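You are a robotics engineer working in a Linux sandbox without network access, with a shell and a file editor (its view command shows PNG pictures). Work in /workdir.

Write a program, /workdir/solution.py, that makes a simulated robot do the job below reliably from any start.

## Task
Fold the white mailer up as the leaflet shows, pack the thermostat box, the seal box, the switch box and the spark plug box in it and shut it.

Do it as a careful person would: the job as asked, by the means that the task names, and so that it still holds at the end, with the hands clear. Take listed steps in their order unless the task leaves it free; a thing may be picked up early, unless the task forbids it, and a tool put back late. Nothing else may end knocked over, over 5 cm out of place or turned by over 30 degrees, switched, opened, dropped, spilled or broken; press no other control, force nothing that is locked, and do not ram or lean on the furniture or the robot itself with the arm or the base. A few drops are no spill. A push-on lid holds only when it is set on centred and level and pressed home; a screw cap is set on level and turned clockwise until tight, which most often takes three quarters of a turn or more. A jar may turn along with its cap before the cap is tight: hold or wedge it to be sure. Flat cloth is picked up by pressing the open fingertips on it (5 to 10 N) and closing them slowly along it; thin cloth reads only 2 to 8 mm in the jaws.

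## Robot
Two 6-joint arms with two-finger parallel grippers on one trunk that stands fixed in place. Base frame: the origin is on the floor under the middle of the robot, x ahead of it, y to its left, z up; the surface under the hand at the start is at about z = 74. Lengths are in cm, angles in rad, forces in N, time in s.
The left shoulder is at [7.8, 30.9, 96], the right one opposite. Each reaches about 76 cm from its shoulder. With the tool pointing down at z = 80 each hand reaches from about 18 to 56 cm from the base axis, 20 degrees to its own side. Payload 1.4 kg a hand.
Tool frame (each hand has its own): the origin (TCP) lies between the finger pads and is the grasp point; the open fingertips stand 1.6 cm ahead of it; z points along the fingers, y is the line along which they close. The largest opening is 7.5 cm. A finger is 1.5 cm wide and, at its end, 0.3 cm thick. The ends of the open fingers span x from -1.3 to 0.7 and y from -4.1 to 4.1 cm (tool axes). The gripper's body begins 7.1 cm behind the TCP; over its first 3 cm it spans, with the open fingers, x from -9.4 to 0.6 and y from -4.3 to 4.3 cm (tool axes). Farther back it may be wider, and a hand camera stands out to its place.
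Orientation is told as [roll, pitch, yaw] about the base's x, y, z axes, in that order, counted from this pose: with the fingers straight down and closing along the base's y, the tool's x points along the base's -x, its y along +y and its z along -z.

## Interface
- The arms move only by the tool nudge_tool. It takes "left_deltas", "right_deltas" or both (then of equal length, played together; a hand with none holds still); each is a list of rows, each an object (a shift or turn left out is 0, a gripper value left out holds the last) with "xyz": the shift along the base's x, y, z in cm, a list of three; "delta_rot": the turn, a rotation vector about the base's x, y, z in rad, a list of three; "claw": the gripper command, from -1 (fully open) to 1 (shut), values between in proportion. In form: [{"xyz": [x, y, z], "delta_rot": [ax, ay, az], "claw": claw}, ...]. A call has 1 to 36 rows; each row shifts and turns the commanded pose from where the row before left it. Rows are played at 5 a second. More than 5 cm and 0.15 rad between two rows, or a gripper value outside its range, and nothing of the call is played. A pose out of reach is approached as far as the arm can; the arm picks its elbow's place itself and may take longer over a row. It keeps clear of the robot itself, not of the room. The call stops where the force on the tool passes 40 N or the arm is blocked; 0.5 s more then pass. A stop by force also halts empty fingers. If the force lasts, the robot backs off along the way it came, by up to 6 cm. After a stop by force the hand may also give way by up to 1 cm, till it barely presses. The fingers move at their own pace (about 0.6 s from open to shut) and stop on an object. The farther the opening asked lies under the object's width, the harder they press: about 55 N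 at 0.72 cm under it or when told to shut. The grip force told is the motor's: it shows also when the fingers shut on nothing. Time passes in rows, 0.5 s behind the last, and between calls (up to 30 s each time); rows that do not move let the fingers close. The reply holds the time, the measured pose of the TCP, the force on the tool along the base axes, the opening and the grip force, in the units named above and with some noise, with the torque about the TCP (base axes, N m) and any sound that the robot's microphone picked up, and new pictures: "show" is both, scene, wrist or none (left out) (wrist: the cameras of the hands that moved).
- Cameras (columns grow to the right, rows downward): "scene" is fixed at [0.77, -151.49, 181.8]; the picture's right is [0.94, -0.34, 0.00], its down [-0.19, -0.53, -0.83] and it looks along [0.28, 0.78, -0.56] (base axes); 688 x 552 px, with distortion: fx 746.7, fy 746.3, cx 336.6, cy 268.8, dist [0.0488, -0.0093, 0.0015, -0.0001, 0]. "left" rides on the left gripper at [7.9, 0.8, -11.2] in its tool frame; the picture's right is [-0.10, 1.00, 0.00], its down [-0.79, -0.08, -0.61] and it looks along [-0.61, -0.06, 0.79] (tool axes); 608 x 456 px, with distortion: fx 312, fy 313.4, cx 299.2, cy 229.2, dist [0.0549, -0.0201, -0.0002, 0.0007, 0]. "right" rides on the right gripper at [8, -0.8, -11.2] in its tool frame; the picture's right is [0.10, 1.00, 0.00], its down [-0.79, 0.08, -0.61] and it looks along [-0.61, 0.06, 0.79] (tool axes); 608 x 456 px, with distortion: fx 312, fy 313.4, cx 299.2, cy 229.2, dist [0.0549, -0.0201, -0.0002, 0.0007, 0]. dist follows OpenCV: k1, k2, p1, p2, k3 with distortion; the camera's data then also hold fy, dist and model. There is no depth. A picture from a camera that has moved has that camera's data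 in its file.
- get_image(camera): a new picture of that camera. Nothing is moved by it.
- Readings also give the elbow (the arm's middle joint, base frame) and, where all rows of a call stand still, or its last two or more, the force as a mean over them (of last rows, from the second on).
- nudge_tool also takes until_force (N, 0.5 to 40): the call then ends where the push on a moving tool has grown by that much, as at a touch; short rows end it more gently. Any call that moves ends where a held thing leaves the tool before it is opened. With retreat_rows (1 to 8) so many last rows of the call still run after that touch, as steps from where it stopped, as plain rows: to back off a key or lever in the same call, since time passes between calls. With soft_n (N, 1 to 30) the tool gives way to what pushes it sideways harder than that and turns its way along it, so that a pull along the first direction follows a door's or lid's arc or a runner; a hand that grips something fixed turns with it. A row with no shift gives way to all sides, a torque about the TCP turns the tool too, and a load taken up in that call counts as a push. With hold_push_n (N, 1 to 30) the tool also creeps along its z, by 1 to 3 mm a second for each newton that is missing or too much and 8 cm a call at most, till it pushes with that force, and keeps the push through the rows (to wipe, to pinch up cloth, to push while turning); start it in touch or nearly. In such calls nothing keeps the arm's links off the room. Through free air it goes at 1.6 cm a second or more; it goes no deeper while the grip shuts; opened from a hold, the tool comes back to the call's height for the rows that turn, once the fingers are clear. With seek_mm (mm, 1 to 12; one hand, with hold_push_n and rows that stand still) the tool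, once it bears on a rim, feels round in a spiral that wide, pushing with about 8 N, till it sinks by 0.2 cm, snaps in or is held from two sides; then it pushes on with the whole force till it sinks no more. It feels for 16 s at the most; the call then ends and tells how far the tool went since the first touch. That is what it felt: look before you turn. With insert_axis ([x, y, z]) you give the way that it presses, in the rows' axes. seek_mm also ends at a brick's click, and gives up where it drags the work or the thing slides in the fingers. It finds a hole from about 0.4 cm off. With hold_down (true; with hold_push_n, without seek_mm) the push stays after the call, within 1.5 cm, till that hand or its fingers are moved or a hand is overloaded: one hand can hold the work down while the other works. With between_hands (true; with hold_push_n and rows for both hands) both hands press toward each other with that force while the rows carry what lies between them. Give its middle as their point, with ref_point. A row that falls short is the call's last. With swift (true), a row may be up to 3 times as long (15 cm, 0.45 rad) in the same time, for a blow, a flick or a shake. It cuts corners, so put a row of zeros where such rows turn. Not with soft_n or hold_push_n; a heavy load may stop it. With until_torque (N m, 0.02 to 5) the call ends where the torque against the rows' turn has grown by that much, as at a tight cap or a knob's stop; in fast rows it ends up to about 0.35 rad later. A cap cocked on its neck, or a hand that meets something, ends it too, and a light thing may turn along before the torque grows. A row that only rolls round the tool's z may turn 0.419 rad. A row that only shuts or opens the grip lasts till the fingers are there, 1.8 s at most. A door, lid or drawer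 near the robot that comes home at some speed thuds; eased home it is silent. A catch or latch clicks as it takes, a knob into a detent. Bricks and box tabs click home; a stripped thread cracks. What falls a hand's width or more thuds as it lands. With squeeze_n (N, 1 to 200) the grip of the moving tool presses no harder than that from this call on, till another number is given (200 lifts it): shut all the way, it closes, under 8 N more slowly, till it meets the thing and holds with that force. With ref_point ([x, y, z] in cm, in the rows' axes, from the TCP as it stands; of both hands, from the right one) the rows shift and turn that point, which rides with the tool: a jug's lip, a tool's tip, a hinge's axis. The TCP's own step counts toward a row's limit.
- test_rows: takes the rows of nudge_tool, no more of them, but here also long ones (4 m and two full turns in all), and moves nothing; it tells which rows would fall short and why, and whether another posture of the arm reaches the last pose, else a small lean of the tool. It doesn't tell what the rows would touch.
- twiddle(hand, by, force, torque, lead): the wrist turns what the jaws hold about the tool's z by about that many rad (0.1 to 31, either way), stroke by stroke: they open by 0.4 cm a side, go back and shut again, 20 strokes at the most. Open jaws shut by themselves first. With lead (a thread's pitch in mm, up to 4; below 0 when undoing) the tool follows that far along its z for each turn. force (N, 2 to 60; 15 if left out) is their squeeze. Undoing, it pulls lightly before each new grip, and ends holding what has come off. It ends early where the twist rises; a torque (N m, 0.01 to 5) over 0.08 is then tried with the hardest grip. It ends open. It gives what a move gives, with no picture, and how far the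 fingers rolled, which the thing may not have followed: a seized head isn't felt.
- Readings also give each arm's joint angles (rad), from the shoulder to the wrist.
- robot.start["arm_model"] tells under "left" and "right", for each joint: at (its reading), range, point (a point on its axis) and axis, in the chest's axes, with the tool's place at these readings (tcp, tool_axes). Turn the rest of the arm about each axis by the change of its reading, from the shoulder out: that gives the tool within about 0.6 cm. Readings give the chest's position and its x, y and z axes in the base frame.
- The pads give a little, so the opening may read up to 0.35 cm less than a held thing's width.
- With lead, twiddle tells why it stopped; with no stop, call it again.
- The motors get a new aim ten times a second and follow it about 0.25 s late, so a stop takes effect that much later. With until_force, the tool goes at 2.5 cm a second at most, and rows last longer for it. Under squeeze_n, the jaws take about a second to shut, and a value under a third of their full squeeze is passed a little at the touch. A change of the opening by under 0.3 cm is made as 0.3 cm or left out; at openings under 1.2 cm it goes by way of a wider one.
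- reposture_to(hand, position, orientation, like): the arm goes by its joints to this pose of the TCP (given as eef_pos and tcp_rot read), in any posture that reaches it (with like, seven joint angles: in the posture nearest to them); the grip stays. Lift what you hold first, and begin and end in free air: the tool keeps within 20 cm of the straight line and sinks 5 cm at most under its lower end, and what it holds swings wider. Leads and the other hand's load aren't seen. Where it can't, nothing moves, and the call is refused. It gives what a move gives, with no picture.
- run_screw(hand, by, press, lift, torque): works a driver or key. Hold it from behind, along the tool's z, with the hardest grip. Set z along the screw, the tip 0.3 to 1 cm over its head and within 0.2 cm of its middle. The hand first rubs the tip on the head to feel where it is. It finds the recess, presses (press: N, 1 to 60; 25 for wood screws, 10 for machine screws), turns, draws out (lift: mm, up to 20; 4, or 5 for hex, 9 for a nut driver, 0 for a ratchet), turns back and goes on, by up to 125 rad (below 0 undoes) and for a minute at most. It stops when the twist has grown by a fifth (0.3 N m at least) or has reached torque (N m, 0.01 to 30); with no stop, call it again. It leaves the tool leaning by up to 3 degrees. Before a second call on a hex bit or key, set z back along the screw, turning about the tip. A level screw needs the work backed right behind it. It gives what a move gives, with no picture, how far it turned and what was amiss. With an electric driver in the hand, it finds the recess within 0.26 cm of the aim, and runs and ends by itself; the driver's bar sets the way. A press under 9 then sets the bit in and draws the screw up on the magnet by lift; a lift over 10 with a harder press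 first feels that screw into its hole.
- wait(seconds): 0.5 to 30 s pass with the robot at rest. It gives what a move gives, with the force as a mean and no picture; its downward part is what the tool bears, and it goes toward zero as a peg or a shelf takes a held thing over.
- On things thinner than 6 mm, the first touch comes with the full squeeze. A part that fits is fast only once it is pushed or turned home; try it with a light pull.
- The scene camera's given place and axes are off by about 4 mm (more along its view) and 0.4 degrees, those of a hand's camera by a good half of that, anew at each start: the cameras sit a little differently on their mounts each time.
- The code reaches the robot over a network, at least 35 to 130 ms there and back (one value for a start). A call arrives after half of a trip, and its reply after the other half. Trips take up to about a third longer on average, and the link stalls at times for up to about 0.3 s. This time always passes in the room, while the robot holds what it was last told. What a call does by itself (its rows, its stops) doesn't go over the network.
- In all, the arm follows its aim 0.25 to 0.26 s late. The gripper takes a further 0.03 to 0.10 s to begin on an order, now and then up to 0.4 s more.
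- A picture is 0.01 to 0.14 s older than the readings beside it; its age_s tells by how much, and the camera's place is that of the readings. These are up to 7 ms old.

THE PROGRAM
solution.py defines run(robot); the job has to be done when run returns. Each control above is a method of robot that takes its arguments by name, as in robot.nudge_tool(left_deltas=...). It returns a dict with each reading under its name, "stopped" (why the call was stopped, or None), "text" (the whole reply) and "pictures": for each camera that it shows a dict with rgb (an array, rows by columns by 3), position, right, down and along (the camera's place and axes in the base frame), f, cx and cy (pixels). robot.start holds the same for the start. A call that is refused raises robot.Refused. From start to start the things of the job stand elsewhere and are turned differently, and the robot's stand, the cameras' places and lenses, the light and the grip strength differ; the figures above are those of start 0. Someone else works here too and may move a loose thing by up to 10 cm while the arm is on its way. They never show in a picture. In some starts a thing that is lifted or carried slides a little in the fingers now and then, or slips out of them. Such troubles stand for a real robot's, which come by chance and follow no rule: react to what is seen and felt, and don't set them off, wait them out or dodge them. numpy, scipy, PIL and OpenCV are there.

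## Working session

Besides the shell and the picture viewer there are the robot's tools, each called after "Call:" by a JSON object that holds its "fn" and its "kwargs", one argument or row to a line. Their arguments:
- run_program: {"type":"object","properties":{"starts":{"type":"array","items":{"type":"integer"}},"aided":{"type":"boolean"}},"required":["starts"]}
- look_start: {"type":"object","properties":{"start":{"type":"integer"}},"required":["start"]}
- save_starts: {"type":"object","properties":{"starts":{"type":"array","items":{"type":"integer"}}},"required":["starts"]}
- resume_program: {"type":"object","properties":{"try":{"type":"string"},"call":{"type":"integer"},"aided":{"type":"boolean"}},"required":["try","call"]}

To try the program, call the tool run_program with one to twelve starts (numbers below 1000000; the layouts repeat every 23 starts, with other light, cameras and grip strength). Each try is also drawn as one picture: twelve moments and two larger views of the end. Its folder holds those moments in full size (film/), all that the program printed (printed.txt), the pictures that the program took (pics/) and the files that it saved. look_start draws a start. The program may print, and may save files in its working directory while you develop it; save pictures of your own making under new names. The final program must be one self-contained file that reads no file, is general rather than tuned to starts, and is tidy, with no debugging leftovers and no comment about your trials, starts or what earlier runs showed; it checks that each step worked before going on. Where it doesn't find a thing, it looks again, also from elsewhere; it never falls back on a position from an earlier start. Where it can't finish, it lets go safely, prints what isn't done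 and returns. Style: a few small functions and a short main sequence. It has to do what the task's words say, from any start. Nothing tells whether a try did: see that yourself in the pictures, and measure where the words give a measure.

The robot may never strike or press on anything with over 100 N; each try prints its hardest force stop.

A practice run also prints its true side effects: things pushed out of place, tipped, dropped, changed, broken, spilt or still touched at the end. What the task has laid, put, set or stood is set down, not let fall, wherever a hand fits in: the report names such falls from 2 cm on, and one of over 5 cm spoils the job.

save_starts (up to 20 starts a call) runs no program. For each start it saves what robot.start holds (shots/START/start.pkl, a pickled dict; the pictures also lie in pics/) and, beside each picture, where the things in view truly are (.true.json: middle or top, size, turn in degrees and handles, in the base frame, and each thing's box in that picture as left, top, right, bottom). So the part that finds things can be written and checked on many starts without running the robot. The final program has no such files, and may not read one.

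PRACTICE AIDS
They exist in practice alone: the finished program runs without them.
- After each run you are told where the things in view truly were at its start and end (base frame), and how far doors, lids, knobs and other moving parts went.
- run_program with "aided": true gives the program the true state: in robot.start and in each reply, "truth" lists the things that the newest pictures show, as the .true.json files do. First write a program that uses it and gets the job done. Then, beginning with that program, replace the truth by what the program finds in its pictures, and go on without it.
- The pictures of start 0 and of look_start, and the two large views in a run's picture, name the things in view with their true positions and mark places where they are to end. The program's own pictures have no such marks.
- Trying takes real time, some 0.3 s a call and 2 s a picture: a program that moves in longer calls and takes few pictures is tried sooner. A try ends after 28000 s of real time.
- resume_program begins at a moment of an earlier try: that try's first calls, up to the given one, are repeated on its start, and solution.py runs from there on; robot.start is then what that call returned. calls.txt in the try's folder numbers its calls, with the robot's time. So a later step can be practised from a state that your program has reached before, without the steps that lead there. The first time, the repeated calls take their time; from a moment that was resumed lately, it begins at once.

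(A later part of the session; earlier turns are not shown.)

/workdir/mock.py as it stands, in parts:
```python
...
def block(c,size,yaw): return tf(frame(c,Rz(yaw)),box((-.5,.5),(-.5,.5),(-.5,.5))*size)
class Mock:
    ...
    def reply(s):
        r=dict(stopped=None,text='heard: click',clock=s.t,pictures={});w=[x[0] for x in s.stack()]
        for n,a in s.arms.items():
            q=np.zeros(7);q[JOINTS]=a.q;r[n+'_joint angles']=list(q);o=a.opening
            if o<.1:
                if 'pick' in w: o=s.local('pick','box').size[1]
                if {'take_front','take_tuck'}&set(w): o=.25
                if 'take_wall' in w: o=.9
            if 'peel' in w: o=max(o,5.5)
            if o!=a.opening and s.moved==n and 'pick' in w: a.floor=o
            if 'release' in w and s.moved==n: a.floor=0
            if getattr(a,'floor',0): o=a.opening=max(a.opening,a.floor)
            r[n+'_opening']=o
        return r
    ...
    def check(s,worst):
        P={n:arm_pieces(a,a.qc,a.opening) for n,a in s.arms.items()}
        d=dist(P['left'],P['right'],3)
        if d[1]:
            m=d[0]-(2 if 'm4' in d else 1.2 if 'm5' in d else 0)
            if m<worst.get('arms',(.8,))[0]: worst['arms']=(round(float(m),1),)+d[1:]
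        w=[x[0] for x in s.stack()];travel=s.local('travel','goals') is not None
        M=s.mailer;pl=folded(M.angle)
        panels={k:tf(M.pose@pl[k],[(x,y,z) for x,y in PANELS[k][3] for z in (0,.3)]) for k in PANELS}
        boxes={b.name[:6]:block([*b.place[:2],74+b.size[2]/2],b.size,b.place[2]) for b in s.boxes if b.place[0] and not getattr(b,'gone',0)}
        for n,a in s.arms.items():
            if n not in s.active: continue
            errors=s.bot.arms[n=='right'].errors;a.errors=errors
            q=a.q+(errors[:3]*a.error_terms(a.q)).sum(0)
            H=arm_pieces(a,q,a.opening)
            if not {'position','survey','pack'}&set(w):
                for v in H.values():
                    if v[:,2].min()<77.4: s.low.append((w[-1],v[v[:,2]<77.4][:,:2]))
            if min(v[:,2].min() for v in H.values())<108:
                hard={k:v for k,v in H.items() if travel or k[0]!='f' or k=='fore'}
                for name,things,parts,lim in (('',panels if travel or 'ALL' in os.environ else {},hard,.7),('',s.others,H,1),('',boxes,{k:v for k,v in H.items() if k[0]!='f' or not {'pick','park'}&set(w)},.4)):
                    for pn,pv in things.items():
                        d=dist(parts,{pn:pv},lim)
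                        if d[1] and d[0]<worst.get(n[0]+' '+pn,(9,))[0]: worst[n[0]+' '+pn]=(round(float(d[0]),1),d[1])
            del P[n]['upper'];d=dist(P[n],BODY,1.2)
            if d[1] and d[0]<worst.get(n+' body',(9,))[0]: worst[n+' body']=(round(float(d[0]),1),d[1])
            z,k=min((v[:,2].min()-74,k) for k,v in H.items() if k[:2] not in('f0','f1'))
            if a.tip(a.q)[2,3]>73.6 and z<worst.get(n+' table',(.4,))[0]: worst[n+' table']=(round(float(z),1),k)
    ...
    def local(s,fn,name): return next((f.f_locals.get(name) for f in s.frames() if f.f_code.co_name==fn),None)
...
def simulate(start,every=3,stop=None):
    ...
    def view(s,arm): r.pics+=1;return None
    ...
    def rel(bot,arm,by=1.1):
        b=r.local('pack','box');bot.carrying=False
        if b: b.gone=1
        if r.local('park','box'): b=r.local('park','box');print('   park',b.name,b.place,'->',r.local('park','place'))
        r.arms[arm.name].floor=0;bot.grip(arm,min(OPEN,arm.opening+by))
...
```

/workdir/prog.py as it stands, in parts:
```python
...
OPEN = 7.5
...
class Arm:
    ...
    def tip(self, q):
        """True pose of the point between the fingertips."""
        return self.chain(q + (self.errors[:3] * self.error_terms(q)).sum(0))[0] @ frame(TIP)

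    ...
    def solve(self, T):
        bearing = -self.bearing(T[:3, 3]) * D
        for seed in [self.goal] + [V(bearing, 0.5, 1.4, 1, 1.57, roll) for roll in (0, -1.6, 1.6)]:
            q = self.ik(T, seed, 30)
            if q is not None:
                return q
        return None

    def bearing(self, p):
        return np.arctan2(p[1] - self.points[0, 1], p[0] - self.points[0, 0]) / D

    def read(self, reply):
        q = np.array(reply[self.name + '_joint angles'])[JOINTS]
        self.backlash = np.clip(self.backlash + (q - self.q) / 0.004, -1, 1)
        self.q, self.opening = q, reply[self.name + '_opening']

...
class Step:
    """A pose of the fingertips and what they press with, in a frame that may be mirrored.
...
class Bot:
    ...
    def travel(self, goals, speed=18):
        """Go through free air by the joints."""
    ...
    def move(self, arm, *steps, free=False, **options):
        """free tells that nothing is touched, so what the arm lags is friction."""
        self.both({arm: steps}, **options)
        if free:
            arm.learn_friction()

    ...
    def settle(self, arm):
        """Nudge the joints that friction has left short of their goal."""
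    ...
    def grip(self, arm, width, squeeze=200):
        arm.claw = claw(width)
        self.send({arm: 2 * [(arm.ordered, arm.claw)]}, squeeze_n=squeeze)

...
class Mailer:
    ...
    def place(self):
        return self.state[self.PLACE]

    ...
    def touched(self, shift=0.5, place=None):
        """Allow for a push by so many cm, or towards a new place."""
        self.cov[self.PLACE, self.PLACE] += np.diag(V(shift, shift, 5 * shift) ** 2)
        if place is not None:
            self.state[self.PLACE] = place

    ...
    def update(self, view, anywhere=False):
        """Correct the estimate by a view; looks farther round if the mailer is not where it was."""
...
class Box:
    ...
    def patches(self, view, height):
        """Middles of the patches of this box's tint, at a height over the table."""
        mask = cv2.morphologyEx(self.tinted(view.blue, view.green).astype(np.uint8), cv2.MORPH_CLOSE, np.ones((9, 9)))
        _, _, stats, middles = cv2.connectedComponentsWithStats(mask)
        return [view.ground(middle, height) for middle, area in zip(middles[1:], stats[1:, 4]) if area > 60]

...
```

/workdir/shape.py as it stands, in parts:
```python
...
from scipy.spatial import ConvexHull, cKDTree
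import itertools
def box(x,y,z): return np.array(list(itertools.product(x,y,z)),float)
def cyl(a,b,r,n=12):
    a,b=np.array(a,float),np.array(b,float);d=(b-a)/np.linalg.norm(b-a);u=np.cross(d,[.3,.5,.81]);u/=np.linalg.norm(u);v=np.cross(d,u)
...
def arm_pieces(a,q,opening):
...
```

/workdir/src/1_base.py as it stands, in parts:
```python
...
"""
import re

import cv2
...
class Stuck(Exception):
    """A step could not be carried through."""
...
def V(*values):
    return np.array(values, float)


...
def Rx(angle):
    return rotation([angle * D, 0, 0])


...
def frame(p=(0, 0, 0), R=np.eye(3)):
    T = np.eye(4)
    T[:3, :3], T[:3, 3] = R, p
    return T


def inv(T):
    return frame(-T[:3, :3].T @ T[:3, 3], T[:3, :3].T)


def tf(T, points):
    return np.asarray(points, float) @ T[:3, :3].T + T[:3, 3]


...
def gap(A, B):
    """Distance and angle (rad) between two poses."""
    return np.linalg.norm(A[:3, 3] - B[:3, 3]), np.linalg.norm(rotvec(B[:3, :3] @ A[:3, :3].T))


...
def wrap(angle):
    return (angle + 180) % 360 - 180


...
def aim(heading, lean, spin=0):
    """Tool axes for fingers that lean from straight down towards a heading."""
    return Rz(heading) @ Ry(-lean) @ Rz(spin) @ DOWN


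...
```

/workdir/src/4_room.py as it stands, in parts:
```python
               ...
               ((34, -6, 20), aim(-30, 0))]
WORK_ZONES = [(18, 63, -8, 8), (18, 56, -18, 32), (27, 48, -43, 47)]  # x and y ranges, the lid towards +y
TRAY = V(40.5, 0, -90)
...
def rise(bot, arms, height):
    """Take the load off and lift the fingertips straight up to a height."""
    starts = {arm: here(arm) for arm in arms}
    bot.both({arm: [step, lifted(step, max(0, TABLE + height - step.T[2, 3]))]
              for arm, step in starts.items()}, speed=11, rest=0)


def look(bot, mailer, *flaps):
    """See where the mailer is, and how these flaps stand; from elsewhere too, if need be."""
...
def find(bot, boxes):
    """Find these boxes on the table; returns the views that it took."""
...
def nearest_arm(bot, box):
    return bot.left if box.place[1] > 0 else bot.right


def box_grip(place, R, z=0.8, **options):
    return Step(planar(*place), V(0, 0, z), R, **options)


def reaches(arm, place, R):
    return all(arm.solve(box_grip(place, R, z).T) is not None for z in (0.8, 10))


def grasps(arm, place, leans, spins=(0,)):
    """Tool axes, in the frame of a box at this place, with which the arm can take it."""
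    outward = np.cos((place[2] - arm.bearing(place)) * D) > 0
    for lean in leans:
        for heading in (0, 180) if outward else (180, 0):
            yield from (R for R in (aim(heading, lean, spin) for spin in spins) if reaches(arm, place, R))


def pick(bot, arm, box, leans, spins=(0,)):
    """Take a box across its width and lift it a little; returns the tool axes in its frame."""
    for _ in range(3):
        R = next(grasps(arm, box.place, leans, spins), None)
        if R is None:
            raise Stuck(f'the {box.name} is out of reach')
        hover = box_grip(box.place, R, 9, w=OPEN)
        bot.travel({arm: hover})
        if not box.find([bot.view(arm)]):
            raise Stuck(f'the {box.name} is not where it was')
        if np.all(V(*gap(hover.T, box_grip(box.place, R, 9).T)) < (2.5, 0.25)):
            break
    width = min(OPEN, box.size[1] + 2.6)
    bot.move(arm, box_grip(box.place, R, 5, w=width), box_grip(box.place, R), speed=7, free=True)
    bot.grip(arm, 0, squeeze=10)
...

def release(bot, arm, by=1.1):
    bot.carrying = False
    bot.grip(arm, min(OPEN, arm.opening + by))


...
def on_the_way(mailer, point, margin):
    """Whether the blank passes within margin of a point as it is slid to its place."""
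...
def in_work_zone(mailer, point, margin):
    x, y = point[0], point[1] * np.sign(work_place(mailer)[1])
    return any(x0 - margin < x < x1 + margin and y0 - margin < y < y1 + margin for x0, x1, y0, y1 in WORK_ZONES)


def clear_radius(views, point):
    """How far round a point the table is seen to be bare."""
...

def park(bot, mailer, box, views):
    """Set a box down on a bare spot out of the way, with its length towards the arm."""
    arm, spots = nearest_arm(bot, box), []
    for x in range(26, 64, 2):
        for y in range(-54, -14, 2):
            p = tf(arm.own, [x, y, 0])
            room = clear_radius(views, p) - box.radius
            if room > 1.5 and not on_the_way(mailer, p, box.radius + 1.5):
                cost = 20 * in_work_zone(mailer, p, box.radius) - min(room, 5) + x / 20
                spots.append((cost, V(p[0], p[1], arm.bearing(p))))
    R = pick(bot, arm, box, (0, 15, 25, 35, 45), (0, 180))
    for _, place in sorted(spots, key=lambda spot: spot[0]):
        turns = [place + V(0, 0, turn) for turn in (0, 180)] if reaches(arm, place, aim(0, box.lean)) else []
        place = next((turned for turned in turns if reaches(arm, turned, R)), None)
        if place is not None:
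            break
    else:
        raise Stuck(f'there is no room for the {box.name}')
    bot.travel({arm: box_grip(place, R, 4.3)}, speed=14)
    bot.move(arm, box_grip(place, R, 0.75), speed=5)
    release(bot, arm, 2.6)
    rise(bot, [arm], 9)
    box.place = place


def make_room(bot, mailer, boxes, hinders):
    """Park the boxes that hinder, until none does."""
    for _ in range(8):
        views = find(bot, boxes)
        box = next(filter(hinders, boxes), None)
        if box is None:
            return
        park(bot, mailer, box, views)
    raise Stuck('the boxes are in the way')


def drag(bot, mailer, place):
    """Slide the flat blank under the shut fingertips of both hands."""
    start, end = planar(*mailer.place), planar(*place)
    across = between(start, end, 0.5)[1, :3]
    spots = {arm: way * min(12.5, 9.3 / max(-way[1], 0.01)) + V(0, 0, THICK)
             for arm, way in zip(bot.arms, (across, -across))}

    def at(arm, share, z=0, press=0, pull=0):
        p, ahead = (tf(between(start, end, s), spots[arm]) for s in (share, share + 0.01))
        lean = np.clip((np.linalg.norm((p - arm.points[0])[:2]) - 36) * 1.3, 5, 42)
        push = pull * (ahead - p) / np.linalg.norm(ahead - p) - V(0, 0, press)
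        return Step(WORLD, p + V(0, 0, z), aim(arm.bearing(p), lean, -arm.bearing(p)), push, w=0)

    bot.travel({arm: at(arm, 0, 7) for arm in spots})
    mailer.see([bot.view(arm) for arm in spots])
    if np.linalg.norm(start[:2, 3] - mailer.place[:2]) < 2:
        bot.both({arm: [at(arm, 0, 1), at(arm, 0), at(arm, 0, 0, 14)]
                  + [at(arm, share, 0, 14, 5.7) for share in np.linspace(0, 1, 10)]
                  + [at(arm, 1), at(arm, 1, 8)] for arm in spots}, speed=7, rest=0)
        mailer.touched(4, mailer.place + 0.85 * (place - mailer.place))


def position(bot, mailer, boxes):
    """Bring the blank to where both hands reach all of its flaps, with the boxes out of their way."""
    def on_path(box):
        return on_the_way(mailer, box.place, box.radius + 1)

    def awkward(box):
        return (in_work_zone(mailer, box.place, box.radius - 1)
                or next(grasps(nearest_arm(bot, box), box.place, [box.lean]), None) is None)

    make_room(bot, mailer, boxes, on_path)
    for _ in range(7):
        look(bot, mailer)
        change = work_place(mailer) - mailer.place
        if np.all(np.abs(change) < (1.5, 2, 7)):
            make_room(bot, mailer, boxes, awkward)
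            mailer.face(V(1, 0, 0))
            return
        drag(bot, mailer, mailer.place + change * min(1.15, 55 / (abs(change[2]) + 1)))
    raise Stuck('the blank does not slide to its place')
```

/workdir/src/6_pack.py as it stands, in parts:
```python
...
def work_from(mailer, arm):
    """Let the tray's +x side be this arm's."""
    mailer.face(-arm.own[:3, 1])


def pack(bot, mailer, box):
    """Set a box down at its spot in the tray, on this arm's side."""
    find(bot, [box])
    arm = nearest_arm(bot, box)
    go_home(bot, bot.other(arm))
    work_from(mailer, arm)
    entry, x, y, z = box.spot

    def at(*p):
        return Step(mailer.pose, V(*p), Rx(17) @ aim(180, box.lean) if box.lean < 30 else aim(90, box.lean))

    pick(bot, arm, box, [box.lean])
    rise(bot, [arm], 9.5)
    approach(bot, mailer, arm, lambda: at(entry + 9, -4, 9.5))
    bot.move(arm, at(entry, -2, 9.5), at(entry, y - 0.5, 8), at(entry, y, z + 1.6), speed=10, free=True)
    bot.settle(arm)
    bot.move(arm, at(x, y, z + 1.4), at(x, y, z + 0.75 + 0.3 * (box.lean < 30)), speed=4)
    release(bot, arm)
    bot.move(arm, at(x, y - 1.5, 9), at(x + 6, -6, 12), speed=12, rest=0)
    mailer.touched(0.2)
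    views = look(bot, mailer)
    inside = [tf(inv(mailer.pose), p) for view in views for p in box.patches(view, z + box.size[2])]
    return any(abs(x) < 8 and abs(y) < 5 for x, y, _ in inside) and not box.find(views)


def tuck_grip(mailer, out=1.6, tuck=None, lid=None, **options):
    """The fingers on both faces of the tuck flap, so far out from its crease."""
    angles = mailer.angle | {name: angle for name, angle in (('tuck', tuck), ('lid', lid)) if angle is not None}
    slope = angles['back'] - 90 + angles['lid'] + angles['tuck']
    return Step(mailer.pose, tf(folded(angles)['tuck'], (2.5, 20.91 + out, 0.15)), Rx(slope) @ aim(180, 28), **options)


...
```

View /tmp/a.png

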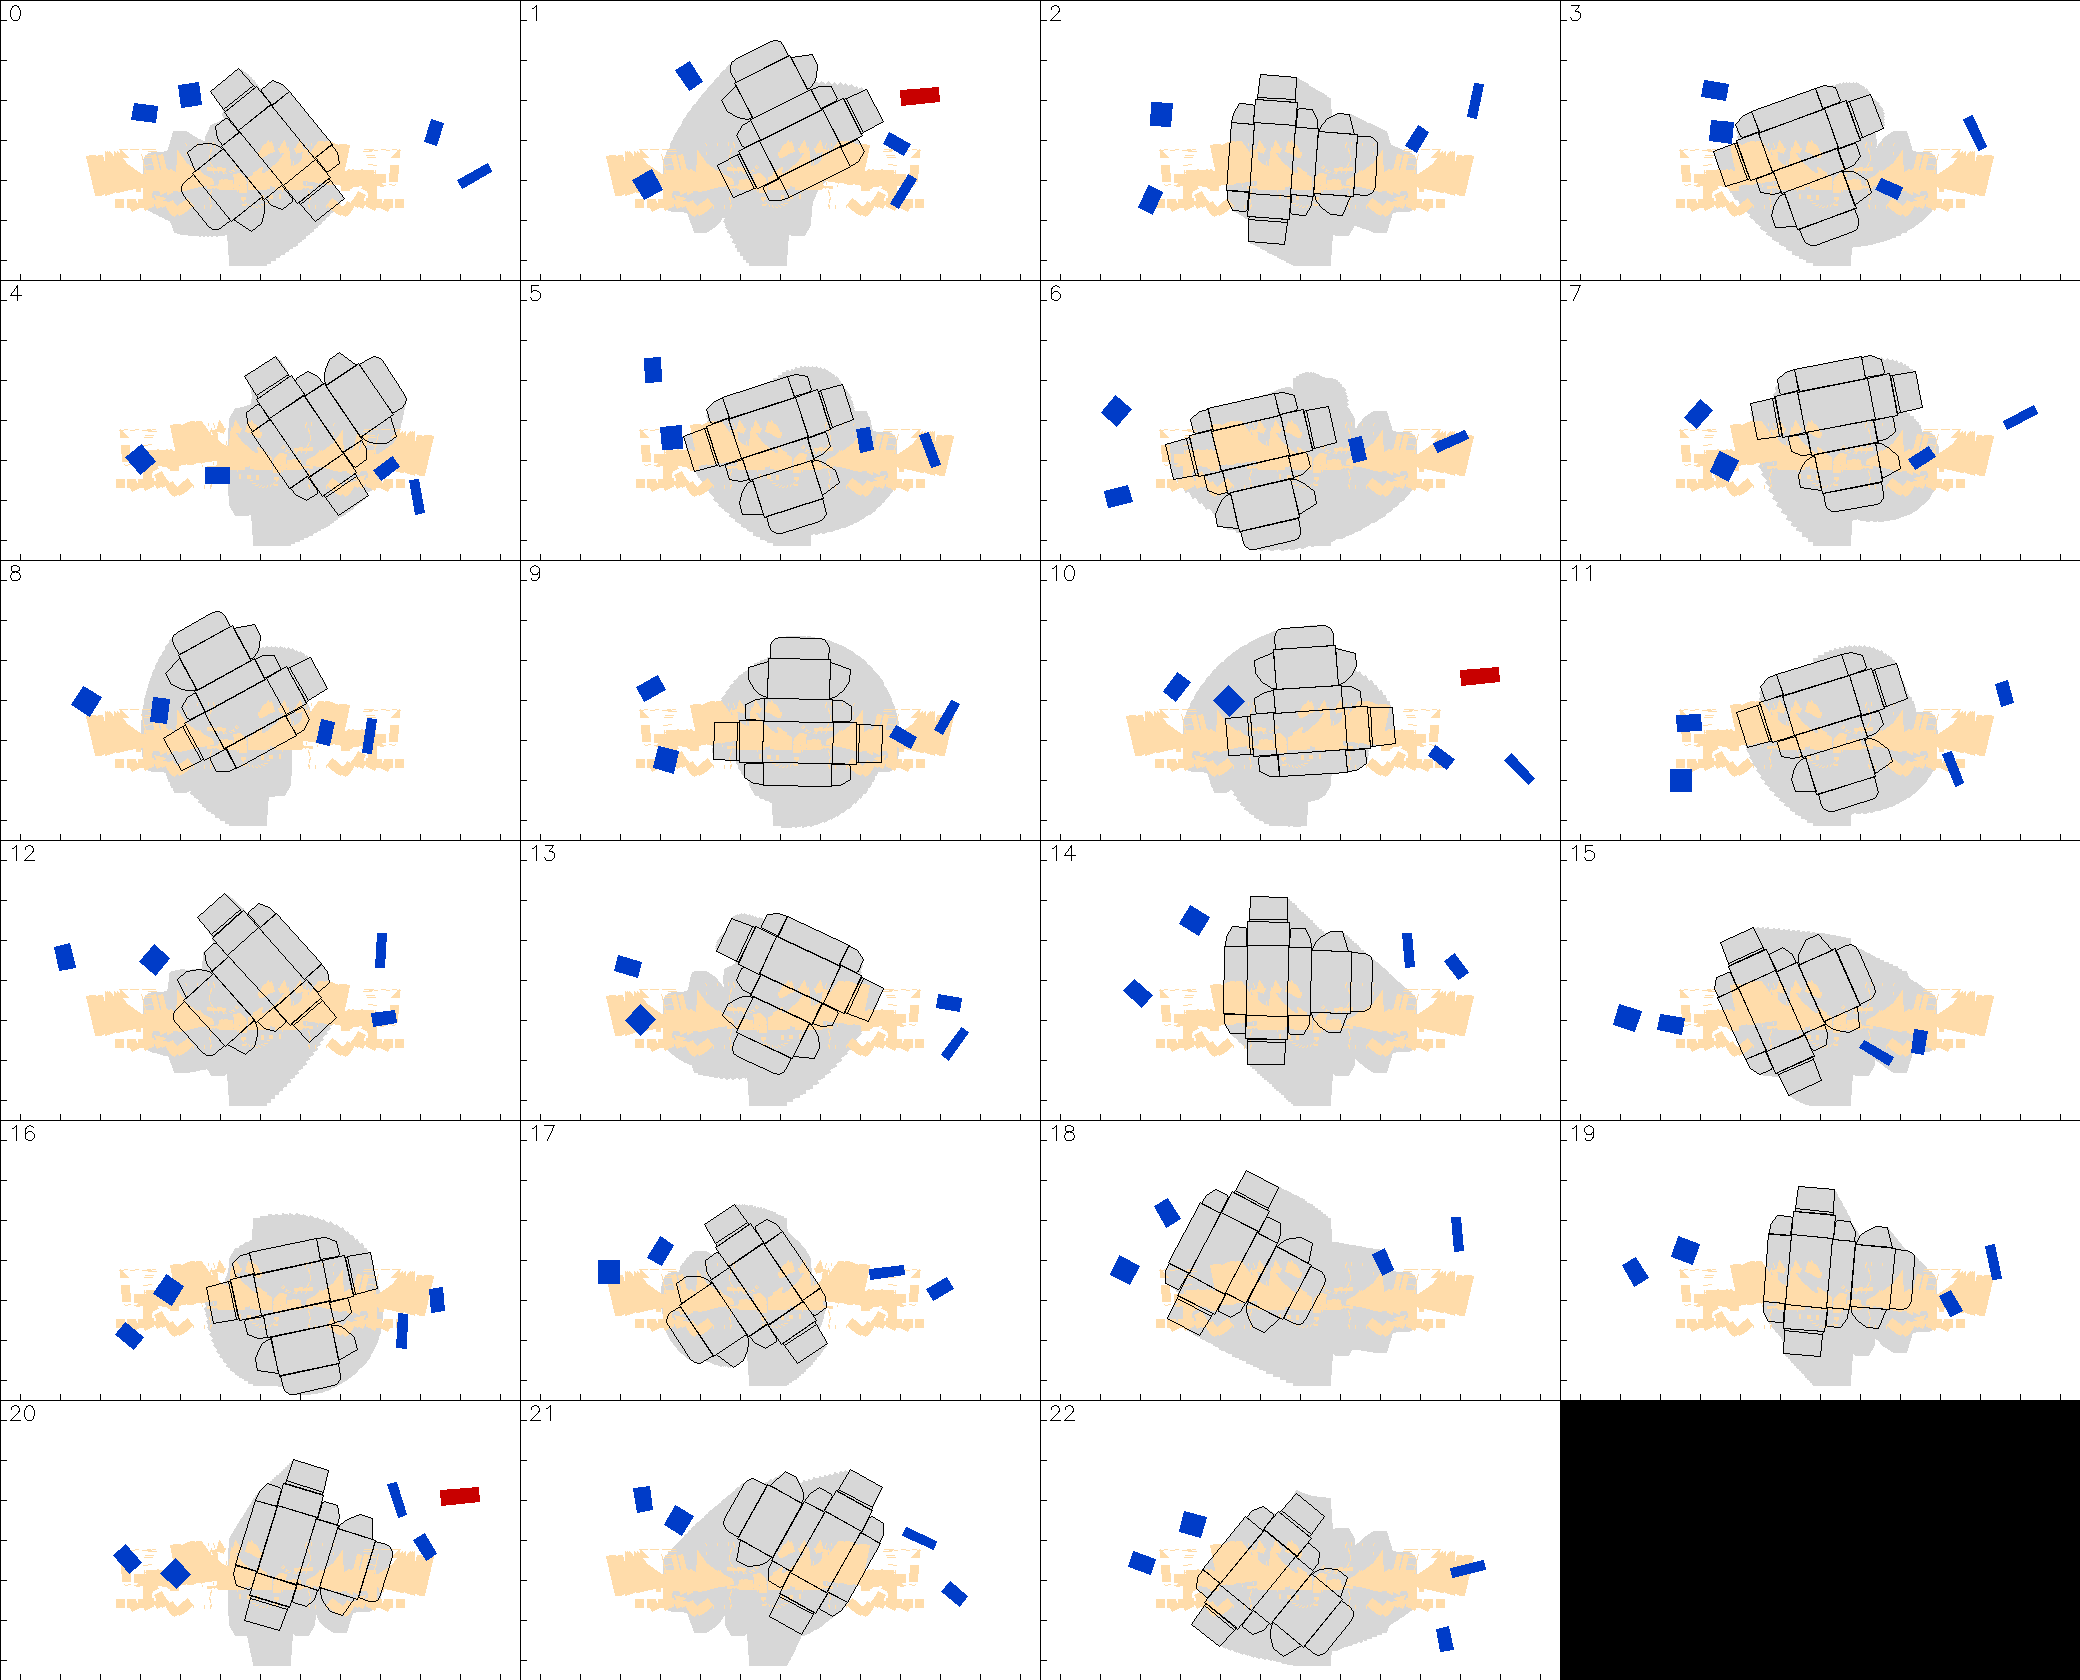

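```bash
cd /workdir; python3 - <<'EOF'
p='/workdir/src/4_room.py';s=open(p).read()
s=s.replace("WORK_ZONES = [(18, 63, -8, 8), (18, 56, -18, 32), (27, 48, -43, 47)]","WORK_ZONES = [(18, 65, -14, 14), (29, 51, -38, 38), (33, 49, 0, 46)]")
a=s.index('def reaches(');b=s.index('def release(')
s=s[:a]+'''def reaches(arm, place, R):
    return all(arm.solve(box_grip(place, R, z).T) is not None for z in (0.8, 9.5))


def grasps(arm, box, leans, headings=(0, 180)):
    """Tool axes, in the box's frame, with which the arm can take it."""
    headings = sorted(headings, key=lambda heading: abs(wrap(box.place[2] + heading - arm.bearing(box.place))))
    return (R for R in (aim(heading, lean) for lean in leans for heading in headings) if reaches(arm, box.place, R))


def pick(bot, arm, box, R):
    """Take a box with these tool axes in its frame, and lift it a little."""
    hover, width = box_grip(box.place, R, 9, w=OPEN), box.size @ np.abs(R[:, 1])
    bot.travel({arm: hover})
    if not box.find([bot.view(arm)]) or np.any(V(*gap(hover.T, box_grip(box.place, R, 9).T)) > (2.5, 0.3)):
        return False
    bot.move(arm, box_grip(box.place, R, 5, w=width + 2.6), box_grip(box.place, R), speed=7, free=True)
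    bot.grip(arm, 0, squeeze=10)
    if abs(arm.opening - width) > 0.6:
        raise Stuck(f'the {box.name} is not in the fingers')
    bot.carrying = True
    rise(bot, [arm], 5)
    return True


'''+s[b:]
a=s.index('def park(');b=s.index('def make_room(')
s=s[:a]+'''def park(bot, box, views, dislike):
    """Set a box down on a bare spot that is little disliked, turned so that it can be packed."""
    arm, spots = nearest_arm(bot, box), []
    for x in range(36, 63, 2):
        for y in range(-52, -14, 2):
            p = tf(arm.own, [x, y, 0])
            room = clear_radius(views, p) - box.radius
            if room > 1.2:
                spots.append((dislike(p) - min(room, 3) + x / 4, V(p[0], p[1], arm.bearing(p))))
    holds = list(grasps(arm, box, (25, 40, 10), (0, 180, 90, 270) if box.size[0] < 6.5 else (0, 180)))
    for _, spot in sorted(spots, key=lambda spot: spot[0]):
        for R, turn in itertools.product(holds, (0, 180, 25, -25, 155, -155)):
            if reaches(arm, spot, aim(wrap(2 * turn) / 2, box.lean)) and reaches(arm, spot + V(0, 0, turn), R):
                return carry(bot, arm, box, R, spot + V(0, 0, turn))
    raise Stuck(f'there is no room for the {box.name}')


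def carry(bot, arm, box, R, place):
    if pick(bot, arm, box, R):
        bot.travel({arm: box_grip(place, R, 5)}, speed=14)
        bot.move(arm, box_grip(place, R, 0.75), speed=5)
        release(bot, arm, 2.6)
        rise(bot, [arm], 9)
        box.place = place


'''+s[b:]
a=s.index('def make_room(');b=s.index('def drag(')
s=s[:a]+'''def make_room(bot, mailer, boxes, sliding):
    """Park the boxes that are in the way of the sliding blank, or else of the folding hands."""
    def dislike(box, p, margin):
        return (100 * on_the_way(mailer, p, box.radius + margin)
                + 20 * in_work_zone(mailer, p, box.radius + margin - 2))

    for _ in range(8):
        views = find(bot, boxes)
        box = next((box for box in boxes if dislike(box, box.place, 1) > 50 * sliding), None)
        if box is None:
            return
        park(bot, box, views, lambda p: dislike(box, p, 2))
    raise Stuck('the boxes are in the way')


'''+s[b:]
a=s.index('    def on_path(box)');b=s.index('    for _ in range(7)')
s=s[:a]+'    make_room(bot, mailer, boxes, sliding=True)\n'+s[b:]
s=s.replace("make_room(bot, mailer, boxes, awkward)","make_room(bot, mailer, boxes, sliding=False)")
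open(p,'w').write(s)
p='/workdir/src/1_base.py';s=open(p).read()
s=s.replace("import re\n","import itertools\nimport re\n");open(p,'w').write(s)
p='/workdir/src/6_pack.py';s=open(p).read()
a=s.index('def pack(');b=s.index('def tuck_grip(')
s=s[:a]+'''def fetch(bot, mailer, box):
    """Take a box as it is to be held in the tray; one that lies awkwardly is first set down anew."""
    for _ in range(4):
        views = find(bot, [box])
        arm = nearest_arm(bot, box)
        R = next(grasps(arm, box, [box.lean]), None)
        if R is None:
            park(bot, box, views, lambda p: 100 * (abs(p[1]) < 27))
        elif pick(bot, arm, box, R):
            return arm
    raise Stuck(f'the {box.name} cannot be taken')


def pack(bot, mailer, box):
    """Set a box down at its spot in the tray, on the side of the arm that brings it."""
    arm = fetch(bot, mailer, box)
    work_from(mailer, arm)
    entry, x, y, z = box.spot

    def at(*p):
        return Step(mailer.pose, V(*p), Rx(17) @ aim(180, box.lean) if box.lean < 30 else aim(90, box.lean))

    bot.travel({arm: at(21, -4, 5)}, speed=14)
    bot.move(arm, at(17, -4, 5), at(15, -4, 9.5), speed=10, free=True)
    mailer.touched(0.1)
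    mailer.update(bot.view(arm))
    bot.move(arm, at(entry, -2, 9.5), at(entry, y - 0.5, 8), at(entry, y, z + 1.6), speed=10, free=True)
    bot.settle(arm)
    bot.move(arm, at(x, y, z + 1.4), at(x, y, z + 0.75 + 0.3 * (box.lean < 30)), speed=4)
    release(bot, arm)
    bot.move(arm, at(x, y - 1.5, 9), at(x + 6, -6, 12), speed=12, rest=0)
    mailer.touched(0.2)
    views = look(bot, mailer)
    inside = [tf(inv(mailer.pose), p) for view in views for p in box.patches(view, z + box.size[2])]
    return any(abs(x) < 8 and abs(y) < 5 for x, y, _ in inside)


'''+s[b:]
open(p,'w').write(s)
p='/workdir/mock.py';s=open(p).read()
s=s.replace("o=s.local('pick','box').size[1]","o=s.local('pick','width')")
s=s.replace("if r.local('park','box'): b=r.local('park','box');print('   park',b.name,b.place,'->',r.local('park','place'))","if r.local('park','box'): b=r.local('park','box');print('   park',b.name,b.place,'->',r.local('carry','place'),'in pack' if r.local('pack','box') else '');b.gone=0")
s=s.replace("if b: b.gone=1","if b and not r.local('park','box'): b.gone=1")
s=s.replace("boxes={b.name[:6]:block([*b.place[:2],74+b.size[2]/2],b.size,b.place[2]) for b in s.boxes if b.place[0] and not getattr(b,'gone',0)}","mine=s.local('pack','box') or s.local('park','box');boxes={b.name[:6]:block([*b.place[:2],74+b.size[2]/2],b.size,b.place[2]) for b in s.boxes if b is not mine and not getattr(b,'gone',0)}")
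s=s.replace("{k:v for k,v in H.items() if k[0]!='f' or not {'pick','park'}&set(w)}","H")
s=s.replace("            H=arm_pieces(a,q,a.opening)\n","            H=arm_pieces(a,q,a.opening)\n            if s.bot.carrying and getattr(a,'floor',0) and mine: H['load']=tf(a.tip(a.q)@frame(R=s.held.T),box((-.5,.5),(-.5,.5),(0,1))*mine.size-[0,0,.8])\n            if s.local('pick','R') is not None: s.held=s.local('pick','R')\n")
s=s.replace("for k,v in H.items() if k[:2] not in('f0','f1'))","for k,v in H.items() if k[:2] not in('f0','f1','lo'))")
open(p,'w').write(s)
EOF
./build; (EVERY=4 python3 mock.py 0,1,2,3,4,5,6,7,8,9,10,11 > /tmp/m1.txt 2>&1 &  EVERY=4 python3 mock.py 12,13,14,15,16,17,18,19,20,21,22 > /tmp/m2.txt 2>&1; wait); cat /tmp/m1.txt /tmp/m2.txt | grep -v "brace" | cut -c1-170 | uniq | head -150
```

```text
   [pack:1278] {l +wing: (0.4, rail)}
   [pack:1278] {l +wing: (0.0, cam)}
start 0 time 628 calls 282 pics 100 place [ 40.5   0.  -90. ]
   park thermostat box [  38.8   33.1 -150. ] -> [ 54.   44.  196.3] 
   park switch box [ 49.  -29.2  60. ] -> [ 36. -48. -31.] 
   park spark plug box [ 37.1 -30.9 148. ] -> [ 46.  -44.  160.7] 
start 1 time 700 calls 315 pics 119 place [ 40.5   0.  -90. ]
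   park switch box [ 50.3 -29.3 -33. ] -> [ 36.  -50.  -33.7] 
   park seal box [ 35.   37.4 155. ] -> [ 36.   46.  208.1] 
start 2 time 665 calls 302 pics 110 place [ 40.5   0.  -90. ]
   park thermostat box [ 52.1  24.6 -96. ] -> [36. 44. 25.] 
   park switch box [ 37.8 -17.3  65. ] -> [ 36.  -50.  -33.7] 
   park spark plug box [  51.7  -38.8 -155. ] -> [ 54.  -48.  159.4] 
   park seal box [  62.4   26.3 -100. ] -> [36.  32.   3.8] in pack
start 3 time 724 calls 325 pics 124 place [ 40.5   0.  -90. ]
   park switch box [ 37.8 -31.7 127. ] -> [ 36.  -50.  -33.7] 
   park seal box [ 36.1  10.7 -91. ] -> [36. 44. 25.] 
   park thermostat box [40.1 29.8 40. ] -> [48.  44.  18.4] 
   [position:973, make_room:940, park:916, carry:921, pick:858] {right body: (0.0, cam)}
   [position:973, make_room:940, park:916, carry:921, pick:859, grip:445] {right body: (0.0, cam)}
   park spark plug box [  30.8  -39.3 -169. ] -> [ 54.  -46.  161.6] 
start 4 time 717 calls 323 pics 120 place [ 40.5   0.  -90. ]
   park thermostat box [  45.6   27.1 -176. ] -> [ 36.  44. 205.] 
   park switch box [  45.1  -21.2 -170. ] -> [ 36.  -50.  146.3] 
   park spark plug box [ 42.5 -37.5  20. ] -> [ 54.  -46.  -18.4] 
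start 5 time 698 calls 315 pics 119 place [ 40.5   0.  -90. ]
   park switch box [  42.6  -14.4 -168. ] -> [ 36.  -50.  146.3] 
   park spark plug box [ 44.7 -37.8 114. ] -> [ 54.  -46.  161.6] 
start 6 time 683 calls 305 pics 114 place [ 40.5   0.  -90. ]
   park switch box [ 40.5 -25.5 124. ] -> [ 36.  -50.  -33.7] 
   park thermostat box [ 38.4  23.9 -26. ] -> [36. 44. 25.] 
   park seal box [ 51.5  30.3 -41. ] -> [48.  44.  18.5] 
start 7 time 710 calls 317 pics 119 place [ 40.5   0.  -90. ]
   park seal box [47.3 24.9 -7. ] -> [56.  34.   4.6] 
   park thermostat box [ 49.7  43.4 147. ] -> [60.  24.  18.7] 
   park switch box [ 41.9 -16.4 167. ] -> [ 36.  -48.  149.1] 
   park spark plug box [ 41.  -27.4 172. ] -> [ 46.  -44.  160.7] 
start 8 time 717 calls 325 pics 124 place [ 40.5   0.  -90. ]
   park switch box [ 40.7 -30.8  60. ] -> [ 36.  -50.  -33.7] 
   park thermostat box [ 35.1  28.5 165. ] -> [ 36.  44. 205.] 
   park seal box [ 52.8  32.2 -61. ] -> [48.  44.  18.4] 
   park spark plug box [ 45.7 -41.7 151. ] -> [ 56.  -36.  173.1] 
start 9 time 718 calls 325 pics 124 place [ 40.5   0.  -90. ]
   park thermostat box [49.8 17.7 45. ] -> [54.  44.  16.3] 
   park switch box [ 35.6 -35.3  53. ] -> [ 40.  -46.  -25.2] 
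   park seal box [ 53.3  30.8 -37. ] -> [60.  22.  -8.4] 
start 10 time 700 calls 315 pics 119 place [ 40.5   0.  -90. ]
   park spark plug box [  32.8  -33.3 -158. ] -> [ 56.  -36.  173.2] 
   [position:973, make_room:940, park:916, carry:921, pick:858] {left body: (0.0, cam)}
   [position:973, make_room:940, park:916, carry:921, pick:859, grip:445] {left body: (0.0, cam)}
   park thermostat box [ 29.9  34.8 179. ] -> [ 36.  44. 205.] 
   park seal box [ 44.3  32.7 -87. ] -> [48.  44.  18.4] 
start 11 time 698 calls 315 pics 119 place [ 40.5   0.  -90. ]
   park switch box [ 40.4 -31.   99. ] -> [ 36.  -48.  -30.9] 
start 12 time 648 calls 293 pics 105 place [ 40.5   0.  -90. ]
   park thermostat box [ 40.   34.9 136. ] -> [58.  28.  22.8] 
   park seal box [  53.4   38.  -106. ] -> [ 60.   18.  167.5] 
start 13 time 682 calls 306 pics 114 place [ 40.5   0.  -90. ]
   park switch box [  53.3  -39.1 -143. ] -> [ 38. -50. -32.] 
   park seal box [46.7 40.5 47. ] -> [38.  46.  26.6] 
   park thermostat box [  64.9   26.3 -122. ] -> [40. 36. 10.] in pack
start 14 time 690 calls 312 pics 115 place [ 40.5   0.  -90. ]
   park switch box [ 34.5 -24.8  -8. ] -> [ 36.  -50.  -33.7] 
   park spark plug box [ 31.8 -14.1  59. ] -> [ 54.  -46.  -18.4] 
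   park seal box [  38.9   37.2 -101. ] -> [50.  44.  17.6] 
start 15 time 692 calls 312 pics 115 place [ 40.5   0.  -90. ]
   [position:968, make_room:940, park:916, carry:921, pick:858] {right body: (1.1, cam)}
   [position:968, make_room:940, park:916, carry:921, pick:859, grip:445] {right body: (1.1, cam)}
   park spark plug box [ 32.3 -35.6 177. ] -> [ 54.  -46.  161.6] 
   park thermostat box [ 42.5  22.8 147. ] -> [ 36.  44. 205.] 
   park switch box [  40.   -44.2 -175. ] -> [ 46.  -50.  153.5] 
   park seal box [31.  32.6 50. ] -> [48.  44.  18.4] 
start 16 time 718 calls 325 pics 124 place [ 40.5   0.  -90. ]
   park thermostat box [ 47.   42.7 179. ] -> [ 58.   44.  195.1] 
   park switch box [ 42.8 -40.  122. ] -> [ 36.  -48.  149.1] 
   park seal box [ 52.2  29.8 -32. ] -> [60.  22.  -8.4] 
   park spark plug box [ 46.9 -26.7  97. ] -> [ 46.  -44.  160.7] 
start 17 time 703 calls 322 pics 120 place [ 40.5   0.  -90. ]
   park switch box [ 49.5 -20.8  24. ] -> [ 38. -50. -32.] 
start 18 time 646 calls 293 pics 105 place [ 40.5   0.  -90. ]
   park switch box [  39.1  -32.7 -151. ] -> [ 36.  -50.  146.3] 
   park thermostat box [  52.4   33.7 -110. ] -> [36. 44. 25.] 
   park spark plug box [  49.4  -43.4 -168. ] -> [ 56.  -32.  177.7] 
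start 19 time 686 calls 312 pics 115 place [ 40.5   0.  -90. ]
   park thermostat box [  41.6   21.1 -135. ] -> [36. 44. 25.] 
   park switch box [ 48.3 -41.3  33. ] -> [ 36.  -50.  -33.7] 
   park seal box [45.3 33.2 42. ] -> [48.  44.  18.4] 
start 20 time 690 calls 312 pics 115 place [ 40.5   0.  -90. ]
   park thermostat box [ 54.9  25.3 149. ] -> [ 54.   44.  196.3] 
   park spark plug box [  50.4  -34.9 -115. ] -> [ 46.  -48.  155.8] 
start 21 time 671 calls 302 pics 110 place [ 40.5   0.  -90. ]
   park thermostat box [53.8 26.8 74. ] -> [36. 44. 25.] 
   park seal box [  44.3   39.5 -109. ] -> [54.  44.  16.3] 
   park spark plug box [ 42.8 -41.9 103. ] -> [ 54.  -46.  161.6] 
   [pack:1271, fetch:1263, park:916, carry:921, pick:858] {right body: (0.0, cam)}
   [pack:1271, fetch:1263, park:916, carry:921, pick:859, grip:445] {right body: (0.0, cam)}
   park switch box [ 25.2 -36.2  12. ] -> [ 36.  -48.  -30.9] in pack
start 22 time 711 calls 322 pics 120 place [ 40.5   0.  -90. ]
```

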